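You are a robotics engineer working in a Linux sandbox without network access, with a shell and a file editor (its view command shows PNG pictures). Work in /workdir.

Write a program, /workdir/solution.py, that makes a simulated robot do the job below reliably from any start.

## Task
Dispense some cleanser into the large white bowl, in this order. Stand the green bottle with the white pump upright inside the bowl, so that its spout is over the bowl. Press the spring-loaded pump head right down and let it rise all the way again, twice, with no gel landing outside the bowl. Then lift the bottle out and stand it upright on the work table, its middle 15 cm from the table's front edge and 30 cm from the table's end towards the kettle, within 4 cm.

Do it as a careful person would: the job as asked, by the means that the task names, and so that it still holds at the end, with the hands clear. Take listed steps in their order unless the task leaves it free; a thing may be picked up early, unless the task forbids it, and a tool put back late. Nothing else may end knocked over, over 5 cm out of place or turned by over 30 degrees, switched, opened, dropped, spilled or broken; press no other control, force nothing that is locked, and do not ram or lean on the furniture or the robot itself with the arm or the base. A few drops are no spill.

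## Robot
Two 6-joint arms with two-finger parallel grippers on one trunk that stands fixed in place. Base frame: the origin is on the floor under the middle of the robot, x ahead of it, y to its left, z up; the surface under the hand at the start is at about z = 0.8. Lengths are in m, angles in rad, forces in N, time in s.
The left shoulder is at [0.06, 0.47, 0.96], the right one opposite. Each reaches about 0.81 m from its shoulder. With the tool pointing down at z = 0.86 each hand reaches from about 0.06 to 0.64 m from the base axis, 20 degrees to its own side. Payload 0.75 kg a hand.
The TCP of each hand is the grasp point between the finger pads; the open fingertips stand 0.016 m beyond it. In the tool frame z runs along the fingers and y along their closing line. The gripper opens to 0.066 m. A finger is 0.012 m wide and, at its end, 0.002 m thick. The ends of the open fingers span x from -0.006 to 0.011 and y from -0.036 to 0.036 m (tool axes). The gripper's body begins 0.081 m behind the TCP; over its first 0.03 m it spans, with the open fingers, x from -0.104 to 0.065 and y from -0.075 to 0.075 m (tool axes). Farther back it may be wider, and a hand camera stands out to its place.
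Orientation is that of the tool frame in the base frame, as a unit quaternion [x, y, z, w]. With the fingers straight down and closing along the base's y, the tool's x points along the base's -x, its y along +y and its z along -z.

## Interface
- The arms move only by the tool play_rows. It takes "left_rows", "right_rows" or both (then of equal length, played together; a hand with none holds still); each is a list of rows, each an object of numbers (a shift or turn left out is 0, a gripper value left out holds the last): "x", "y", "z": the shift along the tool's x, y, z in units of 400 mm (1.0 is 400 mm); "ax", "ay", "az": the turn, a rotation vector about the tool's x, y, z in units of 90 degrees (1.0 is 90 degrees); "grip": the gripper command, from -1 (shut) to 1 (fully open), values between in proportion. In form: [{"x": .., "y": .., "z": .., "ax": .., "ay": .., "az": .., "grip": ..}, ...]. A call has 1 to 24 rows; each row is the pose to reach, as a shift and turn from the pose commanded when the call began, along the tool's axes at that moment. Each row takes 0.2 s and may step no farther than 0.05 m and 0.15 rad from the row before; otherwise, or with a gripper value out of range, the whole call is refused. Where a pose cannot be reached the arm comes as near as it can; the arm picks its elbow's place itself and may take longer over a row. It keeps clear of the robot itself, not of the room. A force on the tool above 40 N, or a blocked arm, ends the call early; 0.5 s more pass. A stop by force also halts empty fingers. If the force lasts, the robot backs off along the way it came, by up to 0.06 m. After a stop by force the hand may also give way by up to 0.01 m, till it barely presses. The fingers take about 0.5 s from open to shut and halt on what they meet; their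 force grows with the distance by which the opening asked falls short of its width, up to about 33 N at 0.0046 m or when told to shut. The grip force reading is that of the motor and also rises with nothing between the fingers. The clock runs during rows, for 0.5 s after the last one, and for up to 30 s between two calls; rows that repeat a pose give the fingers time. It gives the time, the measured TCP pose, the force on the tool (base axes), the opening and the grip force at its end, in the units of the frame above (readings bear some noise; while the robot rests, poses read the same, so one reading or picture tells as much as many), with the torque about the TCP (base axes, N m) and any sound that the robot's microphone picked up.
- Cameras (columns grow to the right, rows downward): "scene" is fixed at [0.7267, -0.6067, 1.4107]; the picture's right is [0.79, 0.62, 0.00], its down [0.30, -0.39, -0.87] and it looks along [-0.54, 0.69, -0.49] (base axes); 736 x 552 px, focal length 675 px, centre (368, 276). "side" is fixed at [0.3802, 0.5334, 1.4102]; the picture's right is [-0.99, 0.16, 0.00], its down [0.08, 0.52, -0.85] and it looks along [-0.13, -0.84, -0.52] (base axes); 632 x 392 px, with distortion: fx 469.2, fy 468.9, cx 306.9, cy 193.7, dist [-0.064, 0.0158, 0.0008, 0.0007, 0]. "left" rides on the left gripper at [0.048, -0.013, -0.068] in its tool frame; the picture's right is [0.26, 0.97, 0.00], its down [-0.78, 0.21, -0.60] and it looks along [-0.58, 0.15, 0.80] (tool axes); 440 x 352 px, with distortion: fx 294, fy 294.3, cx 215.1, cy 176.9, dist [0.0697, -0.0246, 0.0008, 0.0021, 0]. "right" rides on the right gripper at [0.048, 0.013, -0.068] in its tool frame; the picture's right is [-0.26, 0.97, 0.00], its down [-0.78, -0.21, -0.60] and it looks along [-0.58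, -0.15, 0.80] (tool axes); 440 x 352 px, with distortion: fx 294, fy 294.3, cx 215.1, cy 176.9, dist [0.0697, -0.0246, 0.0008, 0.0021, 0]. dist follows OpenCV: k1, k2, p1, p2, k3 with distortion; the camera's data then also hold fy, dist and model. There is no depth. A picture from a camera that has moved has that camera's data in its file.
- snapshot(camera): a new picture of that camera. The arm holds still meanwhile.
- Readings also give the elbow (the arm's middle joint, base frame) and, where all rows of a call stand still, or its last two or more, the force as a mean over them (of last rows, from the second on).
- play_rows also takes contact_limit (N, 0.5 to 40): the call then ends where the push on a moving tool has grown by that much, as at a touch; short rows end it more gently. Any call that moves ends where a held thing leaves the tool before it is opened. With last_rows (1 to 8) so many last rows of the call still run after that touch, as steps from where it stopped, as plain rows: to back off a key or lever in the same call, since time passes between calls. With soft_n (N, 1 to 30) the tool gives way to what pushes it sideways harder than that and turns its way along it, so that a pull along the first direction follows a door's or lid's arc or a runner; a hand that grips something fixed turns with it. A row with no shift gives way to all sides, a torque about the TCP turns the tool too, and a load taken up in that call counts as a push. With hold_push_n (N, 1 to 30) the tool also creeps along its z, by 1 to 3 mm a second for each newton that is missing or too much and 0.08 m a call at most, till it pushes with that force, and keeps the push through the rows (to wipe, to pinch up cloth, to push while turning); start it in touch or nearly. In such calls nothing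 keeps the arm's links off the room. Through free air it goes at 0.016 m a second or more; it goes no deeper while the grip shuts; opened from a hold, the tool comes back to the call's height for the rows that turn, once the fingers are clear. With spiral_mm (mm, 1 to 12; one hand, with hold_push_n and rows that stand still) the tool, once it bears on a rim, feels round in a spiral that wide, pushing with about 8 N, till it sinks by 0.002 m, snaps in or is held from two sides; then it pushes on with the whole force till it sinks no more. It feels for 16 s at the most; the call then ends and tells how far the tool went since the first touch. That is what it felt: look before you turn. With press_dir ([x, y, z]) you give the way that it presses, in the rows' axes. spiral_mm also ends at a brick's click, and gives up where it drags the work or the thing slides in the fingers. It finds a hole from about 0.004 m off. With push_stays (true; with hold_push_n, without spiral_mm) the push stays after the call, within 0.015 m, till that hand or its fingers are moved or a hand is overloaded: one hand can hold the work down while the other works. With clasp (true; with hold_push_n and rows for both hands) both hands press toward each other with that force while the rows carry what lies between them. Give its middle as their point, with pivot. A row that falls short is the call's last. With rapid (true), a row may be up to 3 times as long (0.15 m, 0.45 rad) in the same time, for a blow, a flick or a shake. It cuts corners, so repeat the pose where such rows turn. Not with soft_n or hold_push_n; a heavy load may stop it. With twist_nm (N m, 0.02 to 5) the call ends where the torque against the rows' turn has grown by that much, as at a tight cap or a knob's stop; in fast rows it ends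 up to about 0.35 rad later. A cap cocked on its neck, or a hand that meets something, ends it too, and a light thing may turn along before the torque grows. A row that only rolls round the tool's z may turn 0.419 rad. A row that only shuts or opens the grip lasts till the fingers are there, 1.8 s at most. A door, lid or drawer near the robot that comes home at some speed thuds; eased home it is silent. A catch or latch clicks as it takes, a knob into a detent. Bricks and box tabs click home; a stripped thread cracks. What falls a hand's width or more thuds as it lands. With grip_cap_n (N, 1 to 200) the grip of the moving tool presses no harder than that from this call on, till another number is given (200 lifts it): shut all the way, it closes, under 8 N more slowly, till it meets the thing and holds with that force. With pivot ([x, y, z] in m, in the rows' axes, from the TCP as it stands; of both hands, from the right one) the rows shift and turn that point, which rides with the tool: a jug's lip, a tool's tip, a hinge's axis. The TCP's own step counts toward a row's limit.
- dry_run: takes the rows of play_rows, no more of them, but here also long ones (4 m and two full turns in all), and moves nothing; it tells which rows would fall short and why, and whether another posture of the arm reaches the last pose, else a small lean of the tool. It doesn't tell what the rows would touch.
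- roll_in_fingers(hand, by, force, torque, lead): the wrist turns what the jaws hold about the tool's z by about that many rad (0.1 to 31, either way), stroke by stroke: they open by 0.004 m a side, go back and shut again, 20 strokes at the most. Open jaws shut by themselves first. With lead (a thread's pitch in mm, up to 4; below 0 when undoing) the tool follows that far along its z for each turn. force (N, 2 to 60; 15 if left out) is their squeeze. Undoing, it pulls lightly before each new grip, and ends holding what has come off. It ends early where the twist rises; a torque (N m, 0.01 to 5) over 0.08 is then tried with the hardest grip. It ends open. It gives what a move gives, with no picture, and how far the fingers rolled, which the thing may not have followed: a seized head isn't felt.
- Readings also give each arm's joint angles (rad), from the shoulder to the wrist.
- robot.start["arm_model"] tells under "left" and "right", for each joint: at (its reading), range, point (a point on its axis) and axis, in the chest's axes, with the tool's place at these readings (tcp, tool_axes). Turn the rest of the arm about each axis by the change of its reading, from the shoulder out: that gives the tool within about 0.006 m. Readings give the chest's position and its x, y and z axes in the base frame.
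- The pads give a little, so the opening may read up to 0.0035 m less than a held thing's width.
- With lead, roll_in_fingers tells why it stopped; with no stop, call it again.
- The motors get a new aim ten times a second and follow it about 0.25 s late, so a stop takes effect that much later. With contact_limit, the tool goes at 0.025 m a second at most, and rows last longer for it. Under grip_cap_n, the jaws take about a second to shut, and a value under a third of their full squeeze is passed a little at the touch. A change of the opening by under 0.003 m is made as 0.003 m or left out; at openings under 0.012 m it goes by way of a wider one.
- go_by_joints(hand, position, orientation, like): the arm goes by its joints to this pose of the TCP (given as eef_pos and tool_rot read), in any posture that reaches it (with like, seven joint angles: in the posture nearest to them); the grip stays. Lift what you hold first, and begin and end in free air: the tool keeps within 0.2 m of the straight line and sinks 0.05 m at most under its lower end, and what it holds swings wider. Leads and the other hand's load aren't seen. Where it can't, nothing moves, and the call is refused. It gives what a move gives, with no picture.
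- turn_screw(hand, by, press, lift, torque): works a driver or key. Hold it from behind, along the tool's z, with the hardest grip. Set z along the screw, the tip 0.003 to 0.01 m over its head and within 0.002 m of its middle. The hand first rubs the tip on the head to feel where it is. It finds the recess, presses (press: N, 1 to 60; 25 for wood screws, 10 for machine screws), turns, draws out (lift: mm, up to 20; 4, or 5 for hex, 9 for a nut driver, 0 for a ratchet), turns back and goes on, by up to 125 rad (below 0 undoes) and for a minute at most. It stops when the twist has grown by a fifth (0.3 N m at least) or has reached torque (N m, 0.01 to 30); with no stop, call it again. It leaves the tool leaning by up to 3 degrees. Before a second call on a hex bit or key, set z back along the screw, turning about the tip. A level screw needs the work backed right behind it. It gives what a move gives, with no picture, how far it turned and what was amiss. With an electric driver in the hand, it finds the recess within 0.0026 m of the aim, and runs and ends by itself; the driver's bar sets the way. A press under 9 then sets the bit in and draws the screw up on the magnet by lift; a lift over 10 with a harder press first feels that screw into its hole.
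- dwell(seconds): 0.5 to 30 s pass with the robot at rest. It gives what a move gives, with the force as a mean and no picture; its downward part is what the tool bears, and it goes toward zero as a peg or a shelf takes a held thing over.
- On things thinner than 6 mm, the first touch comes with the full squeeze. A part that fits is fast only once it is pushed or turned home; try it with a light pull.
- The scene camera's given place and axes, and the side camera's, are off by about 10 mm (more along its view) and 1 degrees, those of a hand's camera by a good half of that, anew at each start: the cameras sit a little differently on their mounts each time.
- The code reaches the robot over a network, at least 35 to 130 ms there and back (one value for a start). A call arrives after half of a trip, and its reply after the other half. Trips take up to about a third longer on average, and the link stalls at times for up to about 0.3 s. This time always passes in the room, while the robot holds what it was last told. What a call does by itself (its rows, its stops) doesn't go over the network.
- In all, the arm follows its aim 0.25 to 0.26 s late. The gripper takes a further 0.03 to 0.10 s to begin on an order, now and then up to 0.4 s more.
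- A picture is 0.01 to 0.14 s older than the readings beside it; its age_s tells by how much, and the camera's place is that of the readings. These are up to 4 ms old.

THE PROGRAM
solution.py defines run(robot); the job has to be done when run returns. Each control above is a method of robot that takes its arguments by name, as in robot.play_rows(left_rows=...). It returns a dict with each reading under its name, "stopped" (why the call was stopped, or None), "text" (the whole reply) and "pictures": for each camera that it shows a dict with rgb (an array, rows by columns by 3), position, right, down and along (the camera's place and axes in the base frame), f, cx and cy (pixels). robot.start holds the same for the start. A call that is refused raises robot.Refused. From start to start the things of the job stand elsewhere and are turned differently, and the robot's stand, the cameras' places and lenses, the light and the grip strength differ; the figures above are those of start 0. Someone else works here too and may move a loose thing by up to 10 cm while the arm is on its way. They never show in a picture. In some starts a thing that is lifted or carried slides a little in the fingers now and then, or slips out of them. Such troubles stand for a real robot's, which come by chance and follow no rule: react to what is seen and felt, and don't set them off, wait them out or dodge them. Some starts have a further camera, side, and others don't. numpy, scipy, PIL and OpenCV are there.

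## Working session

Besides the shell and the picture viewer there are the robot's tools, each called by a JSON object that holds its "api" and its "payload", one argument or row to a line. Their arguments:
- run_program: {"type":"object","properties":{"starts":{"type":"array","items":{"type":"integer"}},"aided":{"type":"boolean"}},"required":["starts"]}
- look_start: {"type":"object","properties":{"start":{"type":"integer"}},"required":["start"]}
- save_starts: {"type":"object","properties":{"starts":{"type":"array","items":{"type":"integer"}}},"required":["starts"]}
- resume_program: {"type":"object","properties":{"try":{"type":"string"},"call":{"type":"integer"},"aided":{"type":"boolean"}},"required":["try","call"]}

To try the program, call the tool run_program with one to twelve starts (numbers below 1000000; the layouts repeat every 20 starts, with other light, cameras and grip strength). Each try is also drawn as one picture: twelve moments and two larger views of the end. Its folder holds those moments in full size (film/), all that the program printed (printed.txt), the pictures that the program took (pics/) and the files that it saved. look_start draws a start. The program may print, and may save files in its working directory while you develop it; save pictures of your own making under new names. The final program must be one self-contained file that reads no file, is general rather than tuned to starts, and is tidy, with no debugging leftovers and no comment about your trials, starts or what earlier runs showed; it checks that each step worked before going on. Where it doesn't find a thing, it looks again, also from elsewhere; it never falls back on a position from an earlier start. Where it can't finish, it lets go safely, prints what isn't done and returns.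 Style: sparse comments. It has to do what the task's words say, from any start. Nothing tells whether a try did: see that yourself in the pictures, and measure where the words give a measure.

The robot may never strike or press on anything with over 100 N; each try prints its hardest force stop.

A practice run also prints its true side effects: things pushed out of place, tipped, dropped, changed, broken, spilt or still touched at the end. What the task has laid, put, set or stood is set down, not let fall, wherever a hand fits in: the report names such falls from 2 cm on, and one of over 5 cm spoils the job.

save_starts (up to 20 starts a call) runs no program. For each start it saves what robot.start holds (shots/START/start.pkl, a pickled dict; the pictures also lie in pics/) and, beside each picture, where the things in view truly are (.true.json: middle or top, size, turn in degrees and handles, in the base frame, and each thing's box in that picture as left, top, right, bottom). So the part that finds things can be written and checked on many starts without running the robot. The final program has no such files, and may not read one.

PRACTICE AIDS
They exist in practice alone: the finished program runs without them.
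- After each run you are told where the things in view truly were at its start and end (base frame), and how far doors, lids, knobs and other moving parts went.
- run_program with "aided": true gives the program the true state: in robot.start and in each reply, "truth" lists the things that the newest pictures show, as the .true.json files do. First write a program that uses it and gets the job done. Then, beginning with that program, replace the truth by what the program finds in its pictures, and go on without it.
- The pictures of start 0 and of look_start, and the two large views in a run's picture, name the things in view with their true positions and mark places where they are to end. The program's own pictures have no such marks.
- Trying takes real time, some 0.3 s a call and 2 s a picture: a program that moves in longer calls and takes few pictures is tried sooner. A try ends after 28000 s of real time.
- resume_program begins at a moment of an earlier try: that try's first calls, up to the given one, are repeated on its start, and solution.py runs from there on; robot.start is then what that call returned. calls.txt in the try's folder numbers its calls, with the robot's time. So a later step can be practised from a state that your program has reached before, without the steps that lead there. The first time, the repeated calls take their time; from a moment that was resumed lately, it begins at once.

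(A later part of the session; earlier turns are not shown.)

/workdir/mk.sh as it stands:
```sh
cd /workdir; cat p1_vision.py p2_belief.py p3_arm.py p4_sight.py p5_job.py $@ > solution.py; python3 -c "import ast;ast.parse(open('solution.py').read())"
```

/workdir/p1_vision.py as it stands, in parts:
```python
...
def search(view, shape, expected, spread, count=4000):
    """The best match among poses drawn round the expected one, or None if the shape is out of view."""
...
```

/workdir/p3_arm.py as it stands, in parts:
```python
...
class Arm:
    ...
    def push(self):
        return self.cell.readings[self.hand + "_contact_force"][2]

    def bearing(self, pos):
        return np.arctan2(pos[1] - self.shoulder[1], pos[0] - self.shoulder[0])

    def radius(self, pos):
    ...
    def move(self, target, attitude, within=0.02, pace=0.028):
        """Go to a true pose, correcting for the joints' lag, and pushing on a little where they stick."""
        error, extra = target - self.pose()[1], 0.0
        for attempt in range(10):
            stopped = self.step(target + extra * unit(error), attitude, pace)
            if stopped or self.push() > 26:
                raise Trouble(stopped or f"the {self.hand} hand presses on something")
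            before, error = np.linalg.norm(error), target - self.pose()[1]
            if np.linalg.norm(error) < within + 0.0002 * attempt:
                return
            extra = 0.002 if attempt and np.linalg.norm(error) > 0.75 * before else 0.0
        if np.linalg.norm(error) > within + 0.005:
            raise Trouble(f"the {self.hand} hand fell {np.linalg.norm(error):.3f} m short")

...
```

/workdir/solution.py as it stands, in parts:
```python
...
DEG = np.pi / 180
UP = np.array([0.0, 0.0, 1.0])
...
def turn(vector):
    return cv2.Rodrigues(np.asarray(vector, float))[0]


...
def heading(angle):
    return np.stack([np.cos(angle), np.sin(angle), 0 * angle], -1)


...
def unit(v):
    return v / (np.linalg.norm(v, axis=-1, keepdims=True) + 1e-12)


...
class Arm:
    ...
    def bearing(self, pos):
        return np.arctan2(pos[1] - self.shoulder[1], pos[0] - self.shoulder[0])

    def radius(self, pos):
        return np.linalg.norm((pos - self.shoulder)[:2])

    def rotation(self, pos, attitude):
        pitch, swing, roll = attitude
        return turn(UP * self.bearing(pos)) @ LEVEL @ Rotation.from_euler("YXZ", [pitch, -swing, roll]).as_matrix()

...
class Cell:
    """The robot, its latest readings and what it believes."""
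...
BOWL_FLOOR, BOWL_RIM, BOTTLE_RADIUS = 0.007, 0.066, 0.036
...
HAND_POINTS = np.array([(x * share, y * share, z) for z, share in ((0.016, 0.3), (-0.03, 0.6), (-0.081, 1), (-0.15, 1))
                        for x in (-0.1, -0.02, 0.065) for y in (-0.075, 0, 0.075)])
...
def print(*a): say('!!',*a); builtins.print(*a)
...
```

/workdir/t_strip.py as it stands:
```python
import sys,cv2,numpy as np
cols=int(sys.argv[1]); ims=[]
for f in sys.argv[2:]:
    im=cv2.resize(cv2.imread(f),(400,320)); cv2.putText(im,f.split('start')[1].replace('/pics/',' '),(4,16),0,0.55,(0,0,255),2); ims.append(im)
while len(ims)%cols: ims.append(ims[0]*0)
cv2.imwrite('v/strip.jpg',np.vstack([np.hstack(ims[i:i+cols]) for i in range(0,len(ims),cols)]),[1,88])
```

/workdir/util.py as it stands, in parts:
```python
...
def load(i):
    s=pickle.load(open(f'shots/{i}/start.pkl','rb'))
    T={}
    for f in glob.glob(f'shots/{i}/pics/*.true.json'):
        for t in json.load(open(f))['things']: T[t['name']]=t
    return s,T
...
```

```bash
cd /workdir && sh mk.sh && ls shots | head -3 && cat > t_mc.py <<'EOF'
import pickle,glob,numpy as np,json
from solution import *
class R: pass
r=R(); r.start=pickle.load(open(sorted(glob.glob('shots/*/start.pkl'))[0],'rb'))
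c=Cell(r); print({h:(a.span,a.length,a.shoulder) for h,a in c.arms.items()})
a=c.arms['right']; p=np.array([.5823,.0778,.8393]); att=np.radians([30,14,86])
print('spare at stop',a.span-np.linalg.norm(p-a.length*a.rotation(p,att)[:,2]-a.shoulder))
def best(neck,axis,bowl,alongs,arms):
    b=-1
    for arm,around,along in product(arms,range(-180,180,8),alongs):
        way=turn(axis*around*DEG)@unit(np.cross(axis,np.cross(axis,UP)))
        rot=np.stack([-axis,np.cross(axis,way),way],1)@turn([0,along*DEG,0])
        pts=neck+HAND_POINTS@rot.T-bowl
        if np.min(pts[:,2]-BOWL_RIM*(np.linalg.norm(pts[:,:2],axis=1)<0.09))<0.005: continue
        b=max(b,arm.span-np.linalg.norm(neck+0.005*way-arm.length*rot[:,2]-arm.shoulder))
    return b
rnd=np.random.default_rng(0); out=[]
for i in range(300):
    dx=rnd.choice([-.05,0,0,.05]); dy=rnd.choice([-.05,0,0,.05])
    bowl=np.array([.40+dx+rnd.normal()*.025,-.17+dy*.5+rnd.normal()*.045,.8]); goal=np.array([.43+dx,.14+dy,.8]); st=np.array([.51+dx+rnd.normal()*.025,.05+dy+rnd.normal()*.02,.8])
    e=st if rnd.random()<.5 else goal; s=np.clip(rnd.uniform(-.3,1.2),0,1); p=e+s*(bowl-e)
    arm=min(c.arms.values(),key=lambda a:max(a.radius(e),a.radius(bowl)))
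    if arm.radius(p)>.7: arm=min(c.arms.values(),key=lambda a:a.radius(p))
    ax=heading(arm.bearing(p)+rnd.normal()*.25); neck=p+ax*(.185+rnd.normal()*.02)+UP*.036
    A=list(c.arms.values())
    out.append([best(neck,ax,bowl,al,A) for al in ((-10,4,16,30),(-30,),(-45,),(-60,))])
o=np.array(out)
for sp in (0.004,0.015,0.03): print(sp,(o[:,0]>sp).mean(),[((o[:,0]>sp)|(o[:,k]>sp)).mean().round(2) for k in (1,2,3)])
EOF
python3 t_mc.py; cp final_v2.py solution.py
```

```text
0
1
10
{'right': (np.float64(0.6058171801267198), np.float64(0.19970763630868), array([ 0.0601, -0.47  ,  0.96  ])), 'left': (np.float64(0.6058669992996232), np.float64(0.19971572296642046), array([0.0601, 0.47  , 0.96  ]))}
spare at stop 0.014353192551213478
0.004 0.86 [np.float64(0.91), np.float64(0.91), np.float64(0.9)]
0.015 0.8333333333333334 [np.float64(0.89), np.float64(0.89), np.float64(0.89)]
0.03 0.7666666666666667 [np.float64(0.84), np.float64(0.86), np.float64(0.85)]
```

```bash
cd /workdir && python3 - <<'EOF'
import glob,re,numpy as np,collections
n=collections.Counter(); hi=collections.defaultdict(list)
for f in sorted(glob.glob('runs/0[123]*/dev.txt')):
    if int(f[5:8])<15: continue
    sec=''
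    for l in open(f):
        if l.startswith('=='): sec=l[3:].strip()
        m=re.search(r' F \[([^\]]*)\]',l)
        if m:
            F=np.array(m.group(1).split(),float); n[sec]+=1
            if np.linalg.norm(F)>28 or 'passed it' in l: hi[sec].append((f[5:-8],l.split()[0],int(np.linalg.norm(F)),'STOP' if 'passed it' in l else ''))
for s in hi: print(s,len(hi[s]),'of',n[s],hi[s][:14])
EOF
```

```text
stroke 7 of 902 [('015_start25', '#167', 29, ''), ('015_start25', '#168', 31, ''), ('022_start18', '#92', 28, ''), ('022_start18', '#116', 29, ''), ('022_start19', '#137', 28, ''), ('022_start34', '#230', 29, ''), ('032_start0', '#198', 29, '')]
withdraw 9 of 546 [('015_start32', '#157', 29, ''), ('019_start10', '#149', 33, ''), ('019_start7', '#86', 28, ''), ('022_start34', '#90', 29, ''), ('023_start25', '#39', 34, ''), ('023_start26', '#33', 34, ''), ('023_start26', '#128', 33, ''), ('023_start26', '#132', 37, ''), ('023_start26', '#133', 35, '')]
take_neck 18 of 1247 [('017_start32', '#15', 8, 'STOP'), ('017_start32', '#46', 34, ''), ('017_start32', '#47', 35, ''), ('017_start32', '#48', 9, 'STOP'), ('019_start7', '#188', 28, ''), ('019_start7', '#189', 29, ''), ('022_start26', '#80', 35, ''), ('022_start26', '#82', 36, ''), ('023_start13', '#56', 30, ''), ('023_start13', '#59', 30, ''), ('023_start13', '#72', 29, ''), ('023_start13', '#76', 36, ''), ('023_start13', '#79', 33, ''), ('023_start13', '#81', 28, '')]
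put 16 of 371 [('020_start13', '#99', 17, 'STOP'), ('022_start26', '#31', 28, ''), ('022_start26', '#84', 27, 'STOP'), ('022_start26', '#86', 32, 'STOP'), ('022_start26', '#88', 30, 'STOP'), ('022_start26', '#90', 29, 'STOP'), ('022_start26', '#92', 32, 'STOP'), ('022_start26', '#94', 33, 'STOP'), ('022_start26', '#96', 34, 'STOP'), ('022_start26', '#98', 27, 'STOP'), ('022_start26', '#100', 35, 'STOP'), ('022_start26', '#102', 31, 'STOP'), ('022_start34', '#60', 36, ''), ('023_start25', '#32', 30, '')]
pick_fallen 2 of 71 [('020_start19', '#74', 29, ''), ('023_start26', '#188', 28, '')]
recover 9 of 45 [('022_start26', '#87', 37, ''), ('022_start26', '#89', 38, ''), ('022_start26', '#91', 39, ''), ('022_start26', '#93', 39, ''), ('022_start26', '#95', 39, ''), ('022_start26', '#97', 39, ''), ('022_start26', '#99', 38, ''), ('022_start26', '#101', 38, ''), ('022_start26', '#103', 37, '')]
survey 1 of 320 [('023_start26', '#130', 33, 'STOP')]
put_in_bowl 3 of 195 [('027_start21', '#57', 28, ''), ('027_start21', '#59', 29, ''), ('027_start21', '#61', 29, '')]
```

```bash
cd /workdir && python3 - <<'EOF'
s=open('p3_arm.py').read()
def rep(a,b):
    global s
    assert s.count(a)==1,a
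    s=s.replace(a,b)
rep('''        return self.cell.readings[self.hand + "_contact_force"][2]
''','''        return self.cell.readings[self.hand + "_contact_force"][2]

    def strained(self):
        return np.linalg.norm(self.cell.readings[self.hand + "_contact_force"]) > 28
''')
rep('''within + 0.0002 * attempt:''','''within + 0.0002 * attempt + 0.003 * self.strained():''')
open('p3_arm.py','w').write(s)
EOF
sh mk.sh && awk 'length>120{print FILENAME": "FNR}' solution.py; cp solution.py final_v3.py; diff final_v2.py final_v3.py; md5sum solution.py
```

```text
499a500,502
>     def strained(self):
>         return np.linalg.norm(self.cell.readings[self.hand + "_contact_force"]) > 28
> 
557,558c560,562
<             if self.step(target + extra * unit(error), attitude, pace) or self.push() > 26:
<                 raise Trouble(f"the {self.hand} hand was stopped")
---
>             stopped = self.step(target + extra * unit(error), attitude, pace)
>             if stopped or self.push() > 26:
>                 raise Trouble(stopped or f"the {self.hand} hand presses on something")
560c564
<             if np.linalg.norm(error) < within + 0.0002 * attempt:
---
>             if np.linalg.norm(error) < within + 0.0002 * attempt + 0.003 * self.strained():
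752c756
<         self.strokes, self.table_found, self.stood, self.tried = 0, False, False, []
---
>         self.strokes, self.regrips, self.table_found, self.stood, self.tried = 0, 0, False, False, []
875,877c879,881
<             self.carry(arm, foot + inward * (arm.radius(foot) - LIFT_REACH + 0.03) + UP * 0.015, 0.03, swing)
<         foot = self.on_bottle(NECK) * [1, 1, 0] + UP * (foot[2] + CARRY_HEIGHT)
<         self.carry(arm, foot, 0.015, swing)
---
>             self.lift(arm, foot + inward * (arm.radius(foot) - LIFT_REACH + 0.03), 0.015, 0.03, swing)
>         foot = np.r_[self.on_bottle(NECK)[:2], foot[2]]
>         self.lift(arm, foot, CARRY_HEIGHT, 0.015, swing)
879c883,894
<             self.carry(arm, foot + inward * max(0.0, arm.radius(foot) - FOLDED_REACH), 0.02)
---
>             self.carry(arm, foot + inward * max(0.0, arm.radius(foot) - FOLDED_REACH) + UP * CARRY_HEIGHT, 0.02)
> 
>     def hangs_by_pump(self, arm):
>         return arm.posture().opening < 0.02 or arm.pose()[1][2] > self.on_bottle(NECK + 0.014)[2]
> 
>     def lift(self, arm, place, height, within, swing):
>         """Raise the bottle over the place. If it slides down to its pump, set it back for a better grip."""
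>         self.carry(arm, place + UP * height, within, swing)
>         if self.hangs_by_pump(arm) and self.regrips < 3:
>             self.regrips += 1
>             self.set_down(arm, place, swing)
>             raise Trouble("the bottle slid in the fingers and was set back")
980c995
<     def lower(self, arm, place):
---
>     def lower(self, arm, place, swing):
983,984c998
<         by_pump = arm.posture().opening < 0.02 or arm.pose()[1][2] > self.on_bottle(NECK + 0.014)[2]
<         lowest = 0.002 if by_pump else -0.006  # having slid that far, it would pump if pushed
---
>         lowest = 0.002 if self.hangs_by_pump(arm) else -0.006  # a push on the pump would dispense
986c1000
<             if arm.step(*self.hang(arm, place + UP * min(heights[-1] - 0.004, 0.6 * heights[-1]))):
---
>             if arm.step(*self.hang(arm, place + UP * min(heights[-1] - 0.004, 0.6 * heights[-1]), swing)):
996c1010
<     def set_down(self, arm, place):
---
>     def set_down(self, arm, place, swing=0.0):
998c1012
<         arm.shift(min(0.9 * self.lower(arm, place), 0.016) * UP)
---
>         arm.shift(min(0.9 * self.lower(arm, place, swing), 0.016) * UP)
8059047297216d64355cc30d289a2743  solution.py
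```

{"api": "run_program", "payload": {
  "starts": [200,202,204,207,213,216],
  "aided": false
}}

```text
start 200: the program ran to its end; ended at 203 s after 180 calls; force stops 0; side effects: none; picture: runs/033_start200/film.png
truly, at the start (base frame, m): cleanser bottle middle [0.46, 0.009, 0.871], turned 15.0 degrees; splash bowl middle [0.388, -0.221, 0.833], turned -65.0 degrees; cleanser pump middle [0.468, 0.011, 0.975], slid to -0.0 (shut 0.0, open 0.013); work table top [0.608, -0.269, 0.8], turned 180.0 degrees; timer dial middle [0.555, -0.165, 0.837], turned to 0.0 degrees (shut 0.0, open 180.0); wind-up timer middle [0.555, -0.165, 0.814], turned -90.0 degrees
truly, at the end (base frame, m): cleanser bottle middle [0.381, 0.09, 0.871], turned 25.0 degrees; splash bowl middle [0.388, -0.221, 0.833], turned -65.0 degrees; cleanser pump middle [0.389, 0.094, 0.975], slid to -0.0 (shut 0.0, open 0.013); work table top [0.608, -0.269, 0.8], turned 180.0 degrees; timer dial middle [0.555, -0.165, 0.837], turned to 0.0 degrees (shut 0.0, open 180.0)
truly, parts that move: cleanser pump slides from 0 (shut) to 13 (open) mm: -0 at the start, -0 to 13 on the way, -0 at the end; timer dial turns from 0 (shut) to 180 (open) degrees: 0 at the start, 0 to 0 on the way, 0 at the end; work table brush drawer slides from 0 (shut) to 328 (open) mm: 0 at the start, 0 to 0 on the way, 0 at the end
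Done: pumped twice into the bowl, and the bottle stands at its place.

start 202: the program ran to its end; ended at 205 s after 185 calls; force stops 0; side effects: none; picture: runs/033_start202/film.png
truly, at the start (base frame, m): cleanser bottle middle [0.432, 0.011, 0.871], turned -17.0 degrees; splash bowl middle [0.351, -0.15, 0.833], turned 89.0 degrees; cleanser pump middle [0.44, 0.008, 0.975], slid to -0.0 (shut 0.0, open 0.013); work table top [0.608, -0.269, 0.8], turned 180.0 degrees; timer dial middle [0.555, -0.165, 0.837], turned to 0.0 degrees (shut 0.0, open 180.0); wind-up timer middle [0.555, -0.165, 0.814], turned -90.0 degrees
truly, at the end (base frame, m): cleanser bottle middle [0.378, 0.093, 0.871], turned -10.0 degrees; splash bowl middle [0.351, -0.15, 0.833], turned 89.0 degrees; cleanser pump middle [0.387, 0.092, 0.975], slid to -0.0 (shut 0.0, open 0.013); work table top [0.608, -0.269, 0.8], turned 180.0 degrees; timer dial middle [0.555, -0.165, 0.837], turned to 0.0 degrees (shut 0.0, open 180.0)
truly, parts that move: cleanser pump slides from 0 (shut) to 13 (open) mm: -0 at the start, -0 to 13 on the way, -0 at the end; timer dial turns from 0 (shut) to 180 (open) degrees: 0 at the start, 0 to 0 on the way, 0 at the end; work table mask drawer slides from 0 (shut) to 328 (open) mm: -0 at the start, -0 to -0 on the way, -0 at the end; work table brush drawer slides from 0 (shut) to 328 (open) mm: 0 at the start, 0 to 0 on the way, 0 at the end
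Done: pumped twice into the bowl, and the bottle stands at its place.

start 204: the program ran to its end; ended at 202 s after 176 calls; force stops 0; side effects: none; picture: runs/033_start204/film.png
truly, at the start (base frame, m): cleanser bottle middle [0.495, -0.02, 0.871], turned -35.0 degrees; splash bowl middle [0.393, -0.221, 0.833], turned 108.0 degrees; cleanser pump middle [0.502, -0.025, 0.975], slid to -0.0 (shut 0.0, open 0.013); work table top [0.658, -0.269, 0.8], turned -180.0 degrees
truly, at the end (base frame, m): cleanser bottle middle [0.434, 0.092, 0.871], turned -30.0 degrees; splash bowl middle [0.393, -0.221, 0.833], turned 108.0 degrees; cleanser pump middle [0.441, 0.087, 0.975], slid to -0.0 (shut 0.0, open 0.013); work table top [0.658, -0.269, 0.8], turned -180.0 degrees
truly, parts that move: cleanser pump slides from 0 (shut) to 13 (open) mm: -0 at the start, -0 to 13 on the way, -0 at the end; timer dial turns from 0 (shut) to 180 (open) degrees: 0 at the start, 0 to 0 on the way, 0 at the end; work table brush drawer slides from 0 (shut) to 328 (open) mm: 0 at the start, 0 to 0 on the way, 0 at the end; work table mask drawer slides from 0 (shut) to 328 (open) mm: -0 at the start, -0 to -0 on the way, -0 at the end
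Done: pumped twice into the bowl, and the bottle stands at its place.

start 207: the program ran to its end; ended at 328 s after 275 calls; force stops 0; side effects: none; picture: runs/033_start207/film.png
truly, at the start (base frame, m): cleanser bottle middle [0.573, 0.088, 0.871], turned 61.0 degrees; splash bowl middle [0.465, -0.191, 0.833], turned 157.0 degrees; cleanser pump middle [0.577, 0.095, 0.975], slid to -0.0 (shut 0.0, open 0.013); work table top [0.708, -0.169, 0.8], turned 180.0 degrees
truly, at the end (base frame, m): cleanser bottle middle [0.482, 0.186, 0.871], turned 63.0 degrees; splash bowl middle [0.465, -0.191, 0.833], turned 157.0 degrees; cleanser pump middle [0.485, 0.194, 0.975], slid to -0.0 (shut 0.0, open 0.013); work table top [0.708, -0.169, 0.8], turned 180.0 degrees
truly, parts that move: cleanser pump slides from 0 (shut) to 13 (open) mm: -0 at the start, -0 to 13 on the way, -0 at the end; work table brush drawer slides from 0 (shut) to 328 (open) mm: 0 at the start, 0 to 0 on the way, 0 at the end; timer dial turns from 0 (shut) to 180 (open) degrees: 0 at the start, 0 to 0 on the way, 0 at the end; work table mask drawer slides from 0 (shut) to 328 (open) mm: -0 at the start, -0 to -0 on the way, -0 at the end
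Done: pumped twice into the bowl, and the bottle stands at its place.

start 213: the program ran to its end; ended at 212 s after 185 calls; force stops 0; side effects: none; picture: runs/033_start213/film.png
truly, at the start (base frame, m): cleanser bottle middle [0.498, 0.044, 0.871], turned 84.0 degrees; splash bowl middle [0.384, -0.155, 0.833], turned 56.0 degrees; cleanser pump middle [0.499, 0.052, 0.975], slid to -0.0 (shut 0.0, open 0.013); work table top [0.658, -0.219, 0.8], turned 180.0 degrees
truly, at the end (base frame, m): cleanser bottle middle [0.431, 0.138, 0.871], turned 58.0 degrees; splash bowl middle [0.384, -0.155, 0.833], turned 56.0 degrees; cleanser pump middle [0.435, 0.145, 0.975], slid to -0.0 (shut 0.0, open 0.013); work table top [0.658, -0.219, 0.8], turned 180.0 degrees
truly, parts that move: cleanser pump slides from 0 (shut) to 13 (open) mm: -0 at the start, -0 to 13 on the way, -0 at the end; work table brush drawer slides from 0 (shut) to 328 (open) mm: 0 at the start, 0 to 0 on the way, 0 at the end; timer dial turns from 0 (shut) to 180 (open) degrees: 0 at the start, 0 to 0 on the way, 0 at the end; work table mask drawer slides from 0 (shut) to 328 (open) mm: -0 at the start, -0 to -0 on the way, -0 at the end
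Done: pumped twice into the bowl, and the bottle stands at its place.

start 216: the program ran to its end; ended at 266 s after 236 calls; force stops 0; side effects: none; picture: runs/033_start216/film.png
truly, at the start (base frame, m): cleanser bottle middle [0.534, 0.057, 0.871], turned -97.0 degrees; splash bowl middle [0.396, -0.239, 0.833], turned -109.0 degrees; cleanser pump middle [0.533, 0.048, 0.975], slid to -0.0 (shut 0.0, open 0.013); work table top [0.658, -0.219, 0.8], turned -180.0 degrees
truly, at the end (base frame, m): cleanser bottle middle [0.429, 0.14, 0.871], turned -120.0 degrees; splash bowl middle [0.396, -0.239, 0.833], turned -109.0 degrees; cleanser pump middle [0.424, 0.132, 0.975], slid to -0.0 (shut 0.0, open 0.013); work table top [0.658, -0.219, 0.8], turned -180.0 degrees
truly, parts that move: cleanser pump slides from 0 (shut) to 13 (open) mm: -0 at the start, -0 to 13 on the way, -0 at the end; work table brush drawer slides from 0 (shut) to 328 (open) mm: 0 at the start, 0 to 0 on the way, 0 at the end; timer dial turns from 0 (shut) to 180 (open) degrees: 0 at the start, 0 to 0 on the way, 0 at the end; work table mask drawer slides from 0 (shut) to 328 (open) mm: -0 at the start, -0 to -0 on the way, -0 at the end; work table make-up drawer slides from 0 (shut) to 328 (open) mm: 0 at the start, 0 to 0 on the way, 0 at the end
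Done: pumped twice into the bowl, and the bottle stands at its place.
```

{"api": "run_program", "payload": {
  "starts": [218,219,205,209,214,206],
  "aided": false
}}

```text
start 218: the program ran to its end; ended at 256 s after 203 calls; force stops 0; side effects: none; picture: runs/034_start218/film.png
truly, at the start (base frame, m): cleanser bottle middle [0.485, 0.02, 0.871], turned -12.0 degrees; splash bowl middle [0.39, -0.285, 0.833], turned 158.0 degrees; cleanser pump middle [0.493, 0.018, 0.975], slid to -0.0 (shut 0.0, open 0.013); work table top [0.608, -0.269, 0.8], turned 180.0 degrees; timer dial middle [0.555, -0.165, 0.837], turned to 0.0 degrees (shut 0.0, open 180.0); wind-up timer middle [0.555, -0.165, 0.814], turned -90.0 degrees
truly, at the end (base frame, m): cleanser bottle middle [0.38, 0.092, 0.871], turned 7.0 degrees; splash bowl middle [0.39, -0.285, 0.833], turned 158.0 degrees; cleanser pump middle [0.389, 0.093, 0.975], slid to -0.0 (shut 0.0, open 0.013); work table top [0.608, -0.269, 0.8], turned 180.0 degrees; timer dial middle [0.555, -0.165, 0.837], turned to 0.0 degrees (shut 0.0, open 180.0)
truly, parts that move: cleanser pump slides from 0 (shut) to 13 (open) mm: -0 at the start, -0 to 13 on the way, -0 at the end; timer dial turns from 0 (shut) to 180 (open) degrees: 0 at the start, 0 to 0 on the way, 0 at the end; work table brush drawer slides from 0 (shut) to 328 (open) mm: 0 at the start, 0 to 0 on the way, 0 at the end
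Trouble: the bottle is not where it was
Done: pumped twice into the bowl, and the bottle stands at its place.

start 219: the program ran to its end; ended at 274 s after 227 calls; force stops 0; side effects: none; picture: runs/034_start219/film.png
truly, at the start (base frame, m): cleanser bottle middle [0.489, -0.02, 0.871], turned -39.0 degrees; splash bowl middle [0.434, -0.309, 0.833], turned -42.0 degrees; cleanser pump middle [0.496, -0.026, 0.975], slid to -0.0 (shut 0.0, open 0.013); work table top [0.658, -0.269, 0.8], turned 180.0 degrees; timer dial middle [0.605, -0.165, 0.837], turned to 0.0 degrees (shut 0.0, open 180.0); wind-up timer middle [0.605, -0.165, 0.814], turned -90.0 degrees
truly, at the end (base frame, m): cleanser bottle middle [0.43, 0.09, 0.871], turned 27.0 degrees; splash bowl middle [0.434, -0.309, 0.833], turned -42.0 degrees; cleanser pump middle [0.438, 0.094, 0.975], slid to -0.0 (shut 0.0, open 0.013); work table top [0.658, -0.269, 0.8], turned 180.0 degrees
truly, parts that move: cleanser pump slides from 0 (shut) to 13 (open) mm: -0 at the start, -0 to 13 on the way, -0 at the end; timer dial turns from 0 (shut) to 180 (open) degrees: 0 at the start, 0 to 0 on the way, 0 at the end; work table brush drawer slides from 0 (shut) to 328 (open) mm: 0 at the start, 0 to 0 on the way, 0 at the end
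Trouble: the bottle slid in the fingers and was set back
Done: pumped twice into the bowl, and the bottle stands at its place.

start 205: the program ran to its end; ended at 329 s after 275 calls; force stops 0; side effects: none; picture: runs/034_start205/film.png
truly, at the start (base frame, m): cleanser bottle middle [0.572, 0.056, 0.871], turned -45.0 degrees; splash bowl middle [0.473, -0.25, 0.833], turned 110.0 degrees; cleanser pump middle [0.578, 0.05, 0.975], slid to -0.0 (shut 0.0, open 0.013); work table top [0.708, -0.219, 0.8], turned 180.0 degrees
truly, at the end (base frame, m): cleanser bottle middle [0.482, 0.14, 0.871], turned -33.0 degrees; splash bowl middle [0.473, -0.25, 0.833], turned 110.0 degrees; cleanser pump middle [0.489, 0.135, 0.975], slid to -0.0 (shut 0.0, open 0.013); work table top [0.708, -0.219, 0.8], turned 180.0 degrees
truly, parts that move: cleanser pump slides from 0 (shut) to 13 (open) mm: -0 at the start, -0 to 13 on the way, -0 at the end; work table brush drawer slides from 0 (shut) to 328 (open) mm: 0 at the start, 0 to 0 on the way, 0 at the end; timer dial turns from 0 (shut) to 180 (open) degrees: 0 at the start, 0 to 0 on the way, 0 at the end; work table mask drawer slides from 0 (shut) to 328 (open) mm: -0 at the start, -0 to -0 on the way, -0 at the end
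Done: pumped twice into the bowl, and the bottle stands at its place.

start 209: the program ran to its end; ended at 354 s after 295 calls; force stops 0; side effects: none; picture: runs/034_start209/film.png
truly, at the start (base frame, m): cleanser bottle middle [0.517, 0.101, 0.871], turned 150.0 degrees; splash bowl middle [0.376, -0.139, 0.833], turned -103.0 degrees; cleanser pump middle [0.509, 0.105, 0.975], slid to -0.0 (shut 0.0, open 0.013); work table top [0.658, -0.169, 0.8], turned -180.0 degrees; timer dial middle [0.605, -0.065, 0.837], turned to 0.0 degrees (shut 0.0, open 180.0)
truly, at the end (base frame, m): cleanser bottle middle [0.432, 0.19, 0.871], turned 145.0 degrees; splash bowl middle [0.376, -0.139, 0.833], turned -103.0 degrees; cleanser pump middle [0.425, 0.195, 0.975], slid to -0.0 (shut 0.0, open 0.013); work table top [0.658, -0.169, 0.8], turned -180.0 degrees
truly, parts that move: cleanser pump slides from 0 (shut) to 13 (open) mm: -0 at the start, -0 to 13 on the way, -0 at the end; timer dial turns from 0 (shut) to 180 (open) degrees: 0 at the start, 0 to 0 on the way, 0 at the end; work table brush drawer slides from 0 (shut) to 328 (open) mm: 0 at the start, 0 to 0 on the way, 0 at the end; work table mask drawer slides from 0 (shut) to 328 (open) mm: -0 at the start, -0 to -0 on the way, -0 at the end
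Trouble: stopped in row 8 (left hand): the held thing left the tool; the commanded pose is now the measured one
Trouble: stopped in row 8 (left hand): the held thing left the tool; the commanded pose is now the measured one
Done: pumped twice into the bowl, and the bottle stands at its place.

start 214: the program ran to its end; ended at 431 s after 336 calls; force stops 0; side effects: none; picture: runs/034_start214/film.png
truly, at the start (base frame, m): cleanser bottle middle [0.57, 0.037, 0.871], turned 73.0 degrees; splash bowl middle [0.506, -0.174, 0.833], turned -93.0 degrees; cleanser pump middle [0.573, 0.045, 0.975], slid to -0.0 (shut 0.0, open 0.013); work table top [0.708, -0.219, 0.8], turned -180.0 degrees
truly, at the end (base frame, m): cleanser bottle middle [0.476, 0.139, 0.871], turned 67.0 degrees; splash bowl middle [0.506, -0.174, 0.833], turned -92.0 degrees; cleanser pump middle [0.479, 0.147, 0.975], slid to -0.0 (shut 0.0, open 0.013); work table top [0.708, -0.219, 0.8], turned -180.0 degrees
truly, parts that move: cleanser pump slides from 0 (shut) to 13 (open) mm: -0 at the start, -0 to 13 on the way, -0 at the end; work table brush drawer slides from 0 (shut) to 328 (open) mm: 0 at the start, 0 to 0 on the way, 0 at the end; timer dial turns from 0 (shut) to 180 (open) degrees: 0 at the start, 0 to 0 on the way, 0 at the end; work table mask drawer slides from 0 (shut) to 328 (open) mm: -0 at the start, -0 to -0 on the way, -0 at the end
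Trouble: the bottle is not where it was
Trouble: stopped in row 8 (right hand): the held thing left the tool; the commanded pose is now the measured one
Done: pumped twice into the bowl, and the bottle stands at its place.

start 206: the program ran to its end; ended at 342 s after 280 calls; force stops 0; side effects: none; picture: runs/034_start206/film.png
truly, at the start (base frame, m): cleanser bottle middle [0.598, 0.061, 0.871], turned -28.0 degrees; splash bowl middle [0.446, -0.195, 0.833], turned 159.0 degrees; cleanser pump middle [0.606, 0.057, 0.975], slid to -0.0 (shut 0.0, open 0.013); work table top [0.708, -0.219, 0.8], turned 180.0 degrees
truly, at the end (base frame, m): cleanser bottle middle [0.477, 0.136, 0.871], turned -27.0 degrees; splash bowl middle [0.446, -0.195, 0.833], turned 159.0 degrees; cleanser pump middle [0.485, 0.132, 0.975], slid to -0.0 (shut 0.0, open 0.013); work table top [0.708, -0.219, 0.8], turned 180.0 degrees
truly, parts that move: cleanser pump slides from 0 (shut) to 13 (open) mm: -0 at the start, -0 to 13 on the way, -0 at the end; work table brush drawer slides from 0 (shut) to 328 (open) mm: 0 at the start, 0 to 0 on the way, 0 at the end; timer dial turns from 0 (shut) to 180 (open) degrees: 0 at the start, 0 to 0 on the way, 0 at the end; work table mask drawer slides from 0 (shut) to 328 (open) mm: -0 at the start, -0 to -0 on the way, -0 at the end; mist pump slides from 0 (shut) to 6 (open) mm: -0 at the start, -0 to -0 on the way, -0 at the end
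Done: pumped twice into the bowl, and the bottle stands at its place.
```

```bash
cd /workdir && python3 t_strip.py 4 $(for d in runs/033_* runs/034_*; do ls $d/pics/*_right.png | tail -1; done) && cp v/strip.jpg v/ends.jpg && python3 - <<'EOF'
import numpy as np
# end place, table top middle; the front edge is 0.378 before the middle and the kettle's end 0.659 to its left
E={200:(.381,.09,.608,-.269),202:(.378,.093,.608,-.269),204:(.434,.092,.658,-.269),207:(.482,.186,.708,-.169),213:(.431,.138,.658,-.219),216:(.429,.14,.658,-.219),218:(.38,.092,.608,-.269),219:(.43,.09,.658,-.269),205:(.482,.14,.708,-.219),209:(.432,.19,.658,-.169),214:(.476,.139,.708,-.219),206:(.477,.136,.708,-.219)}
print({s:round(1000*np.hypot(x-(a-.228),y-(b+.359)),1) for s,(x,y,a,b) in E.items()})
EOF
md5sum solution.py runs/034_start206/solution.py runs/033_start200/solution.py
```

```text
{200: np.float64(1.0), 202: np.float64(3.6), 204: np.float64(4.5), 207: np.float64(4.5), 213: np.float64(2.2), 216: np.float64(1.0), 218: np.float64(2.0), 219: np.float64(0.0), 205: np.float64(2.0), 209: np.float64(2.0), 214: np.float64(4.1), 206: np.float64(5.0)}
8059047297216d64355cc30d289a2743  solution.py
8059047297216d64355cc30d289a2743  runs/034_start206/solution.py
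8059047297216d64355cc30d289a2743  runs/033_start200/solution.py
```

View /workdir/v/ends.jpg

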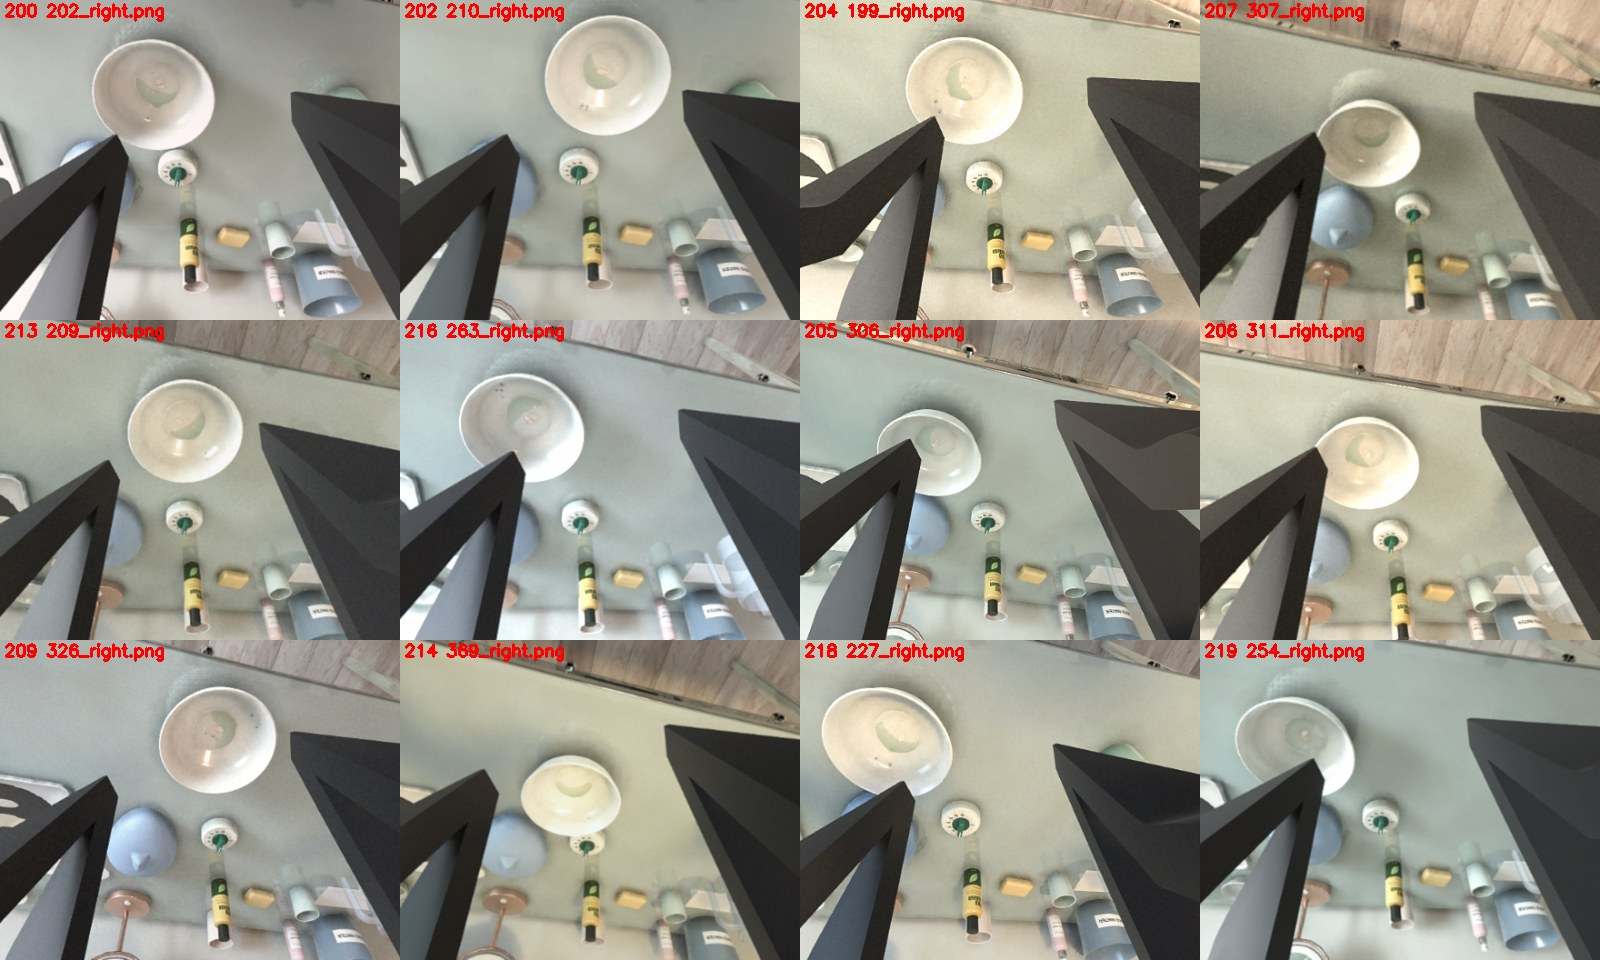

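View /workdir/runs/034_start209/film.png

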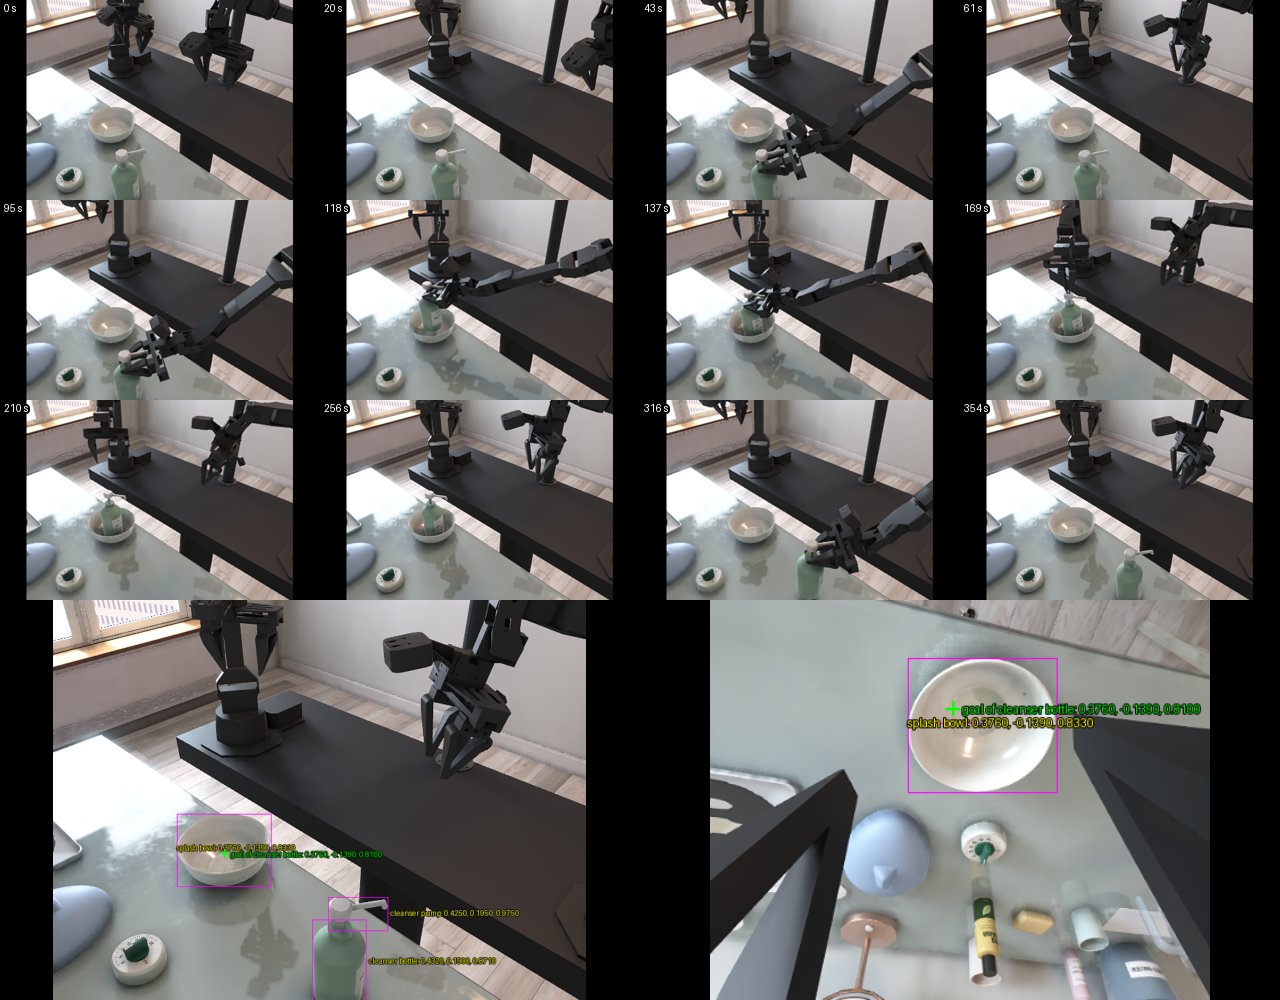

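```bash
cd /workdir && ls runs/034_start214/pics/*_scene.png runs/034_start218/pics/*_scene.png | tr '\n' ' '; python3 t_strip.py 4 $(ls runs/034_start214/pics/*_scene.png | sed -n '2p;4,8p') $(ls runs/034_start218/pics/*_scene.png | sed -n '2p;4p')
```

```text
runs/034_start214/pics/000_scene.png runs/034_start214/pics/006_scene.png runs/034_start214/pics/011_scene.png runs/034_start214/pics/039_scene.png runs/034_start214/pics/133_scene.png runs/034_start214/pics/139_scene.png runs/034_start214/pics/165_scene.png runs/034_start214/pics/262_scene.png runs/034_start214/pics/371_scene.png runs/034_start218/pics/000_scene.png runs/034_start218/pics/006_scene.png runs/034_start218/pics/011_scene.png runs/034_start218/pics/038_scene.png runs/034_start218/pics/078_scene.png runs/034_start218/pics/084_scene.png runs/034_start218/pics/109_scene.png runs/034_start218/pics/229_scene.png 
```

View /workdir/v/strip.jpg

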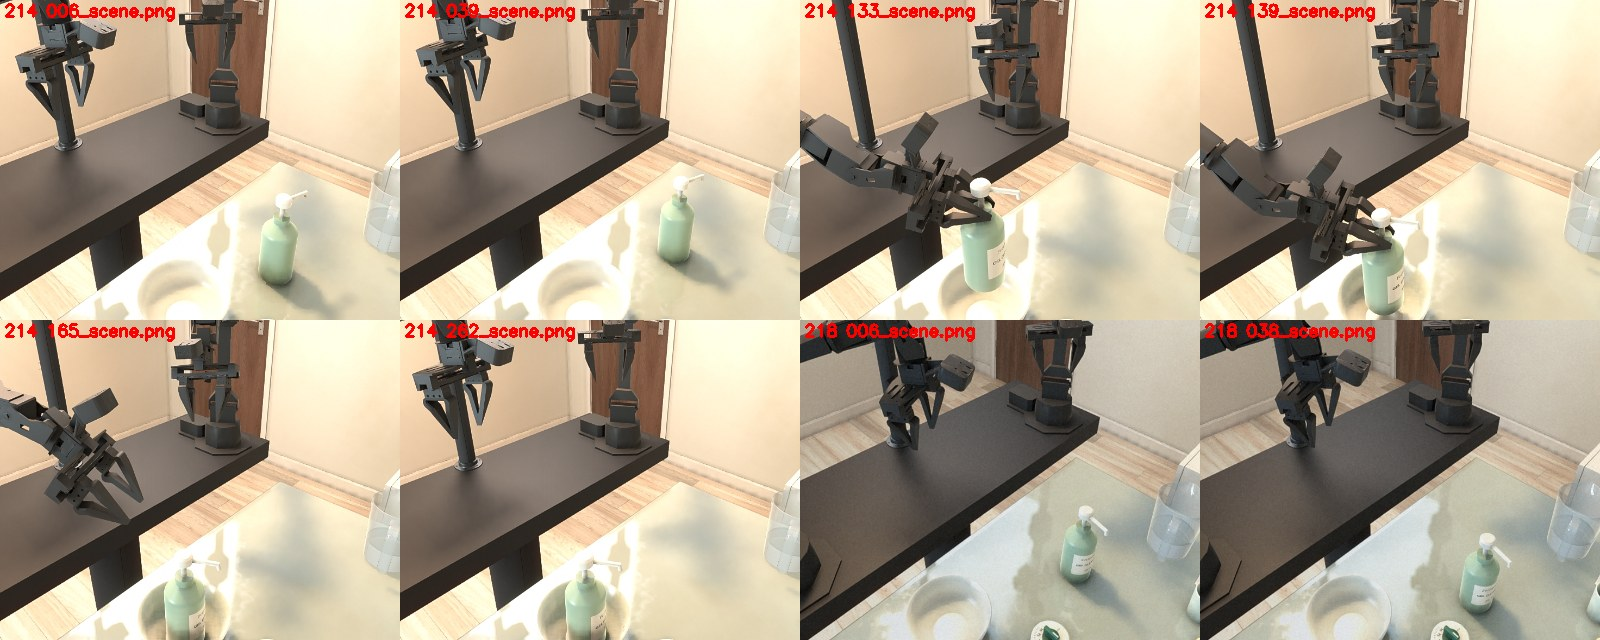

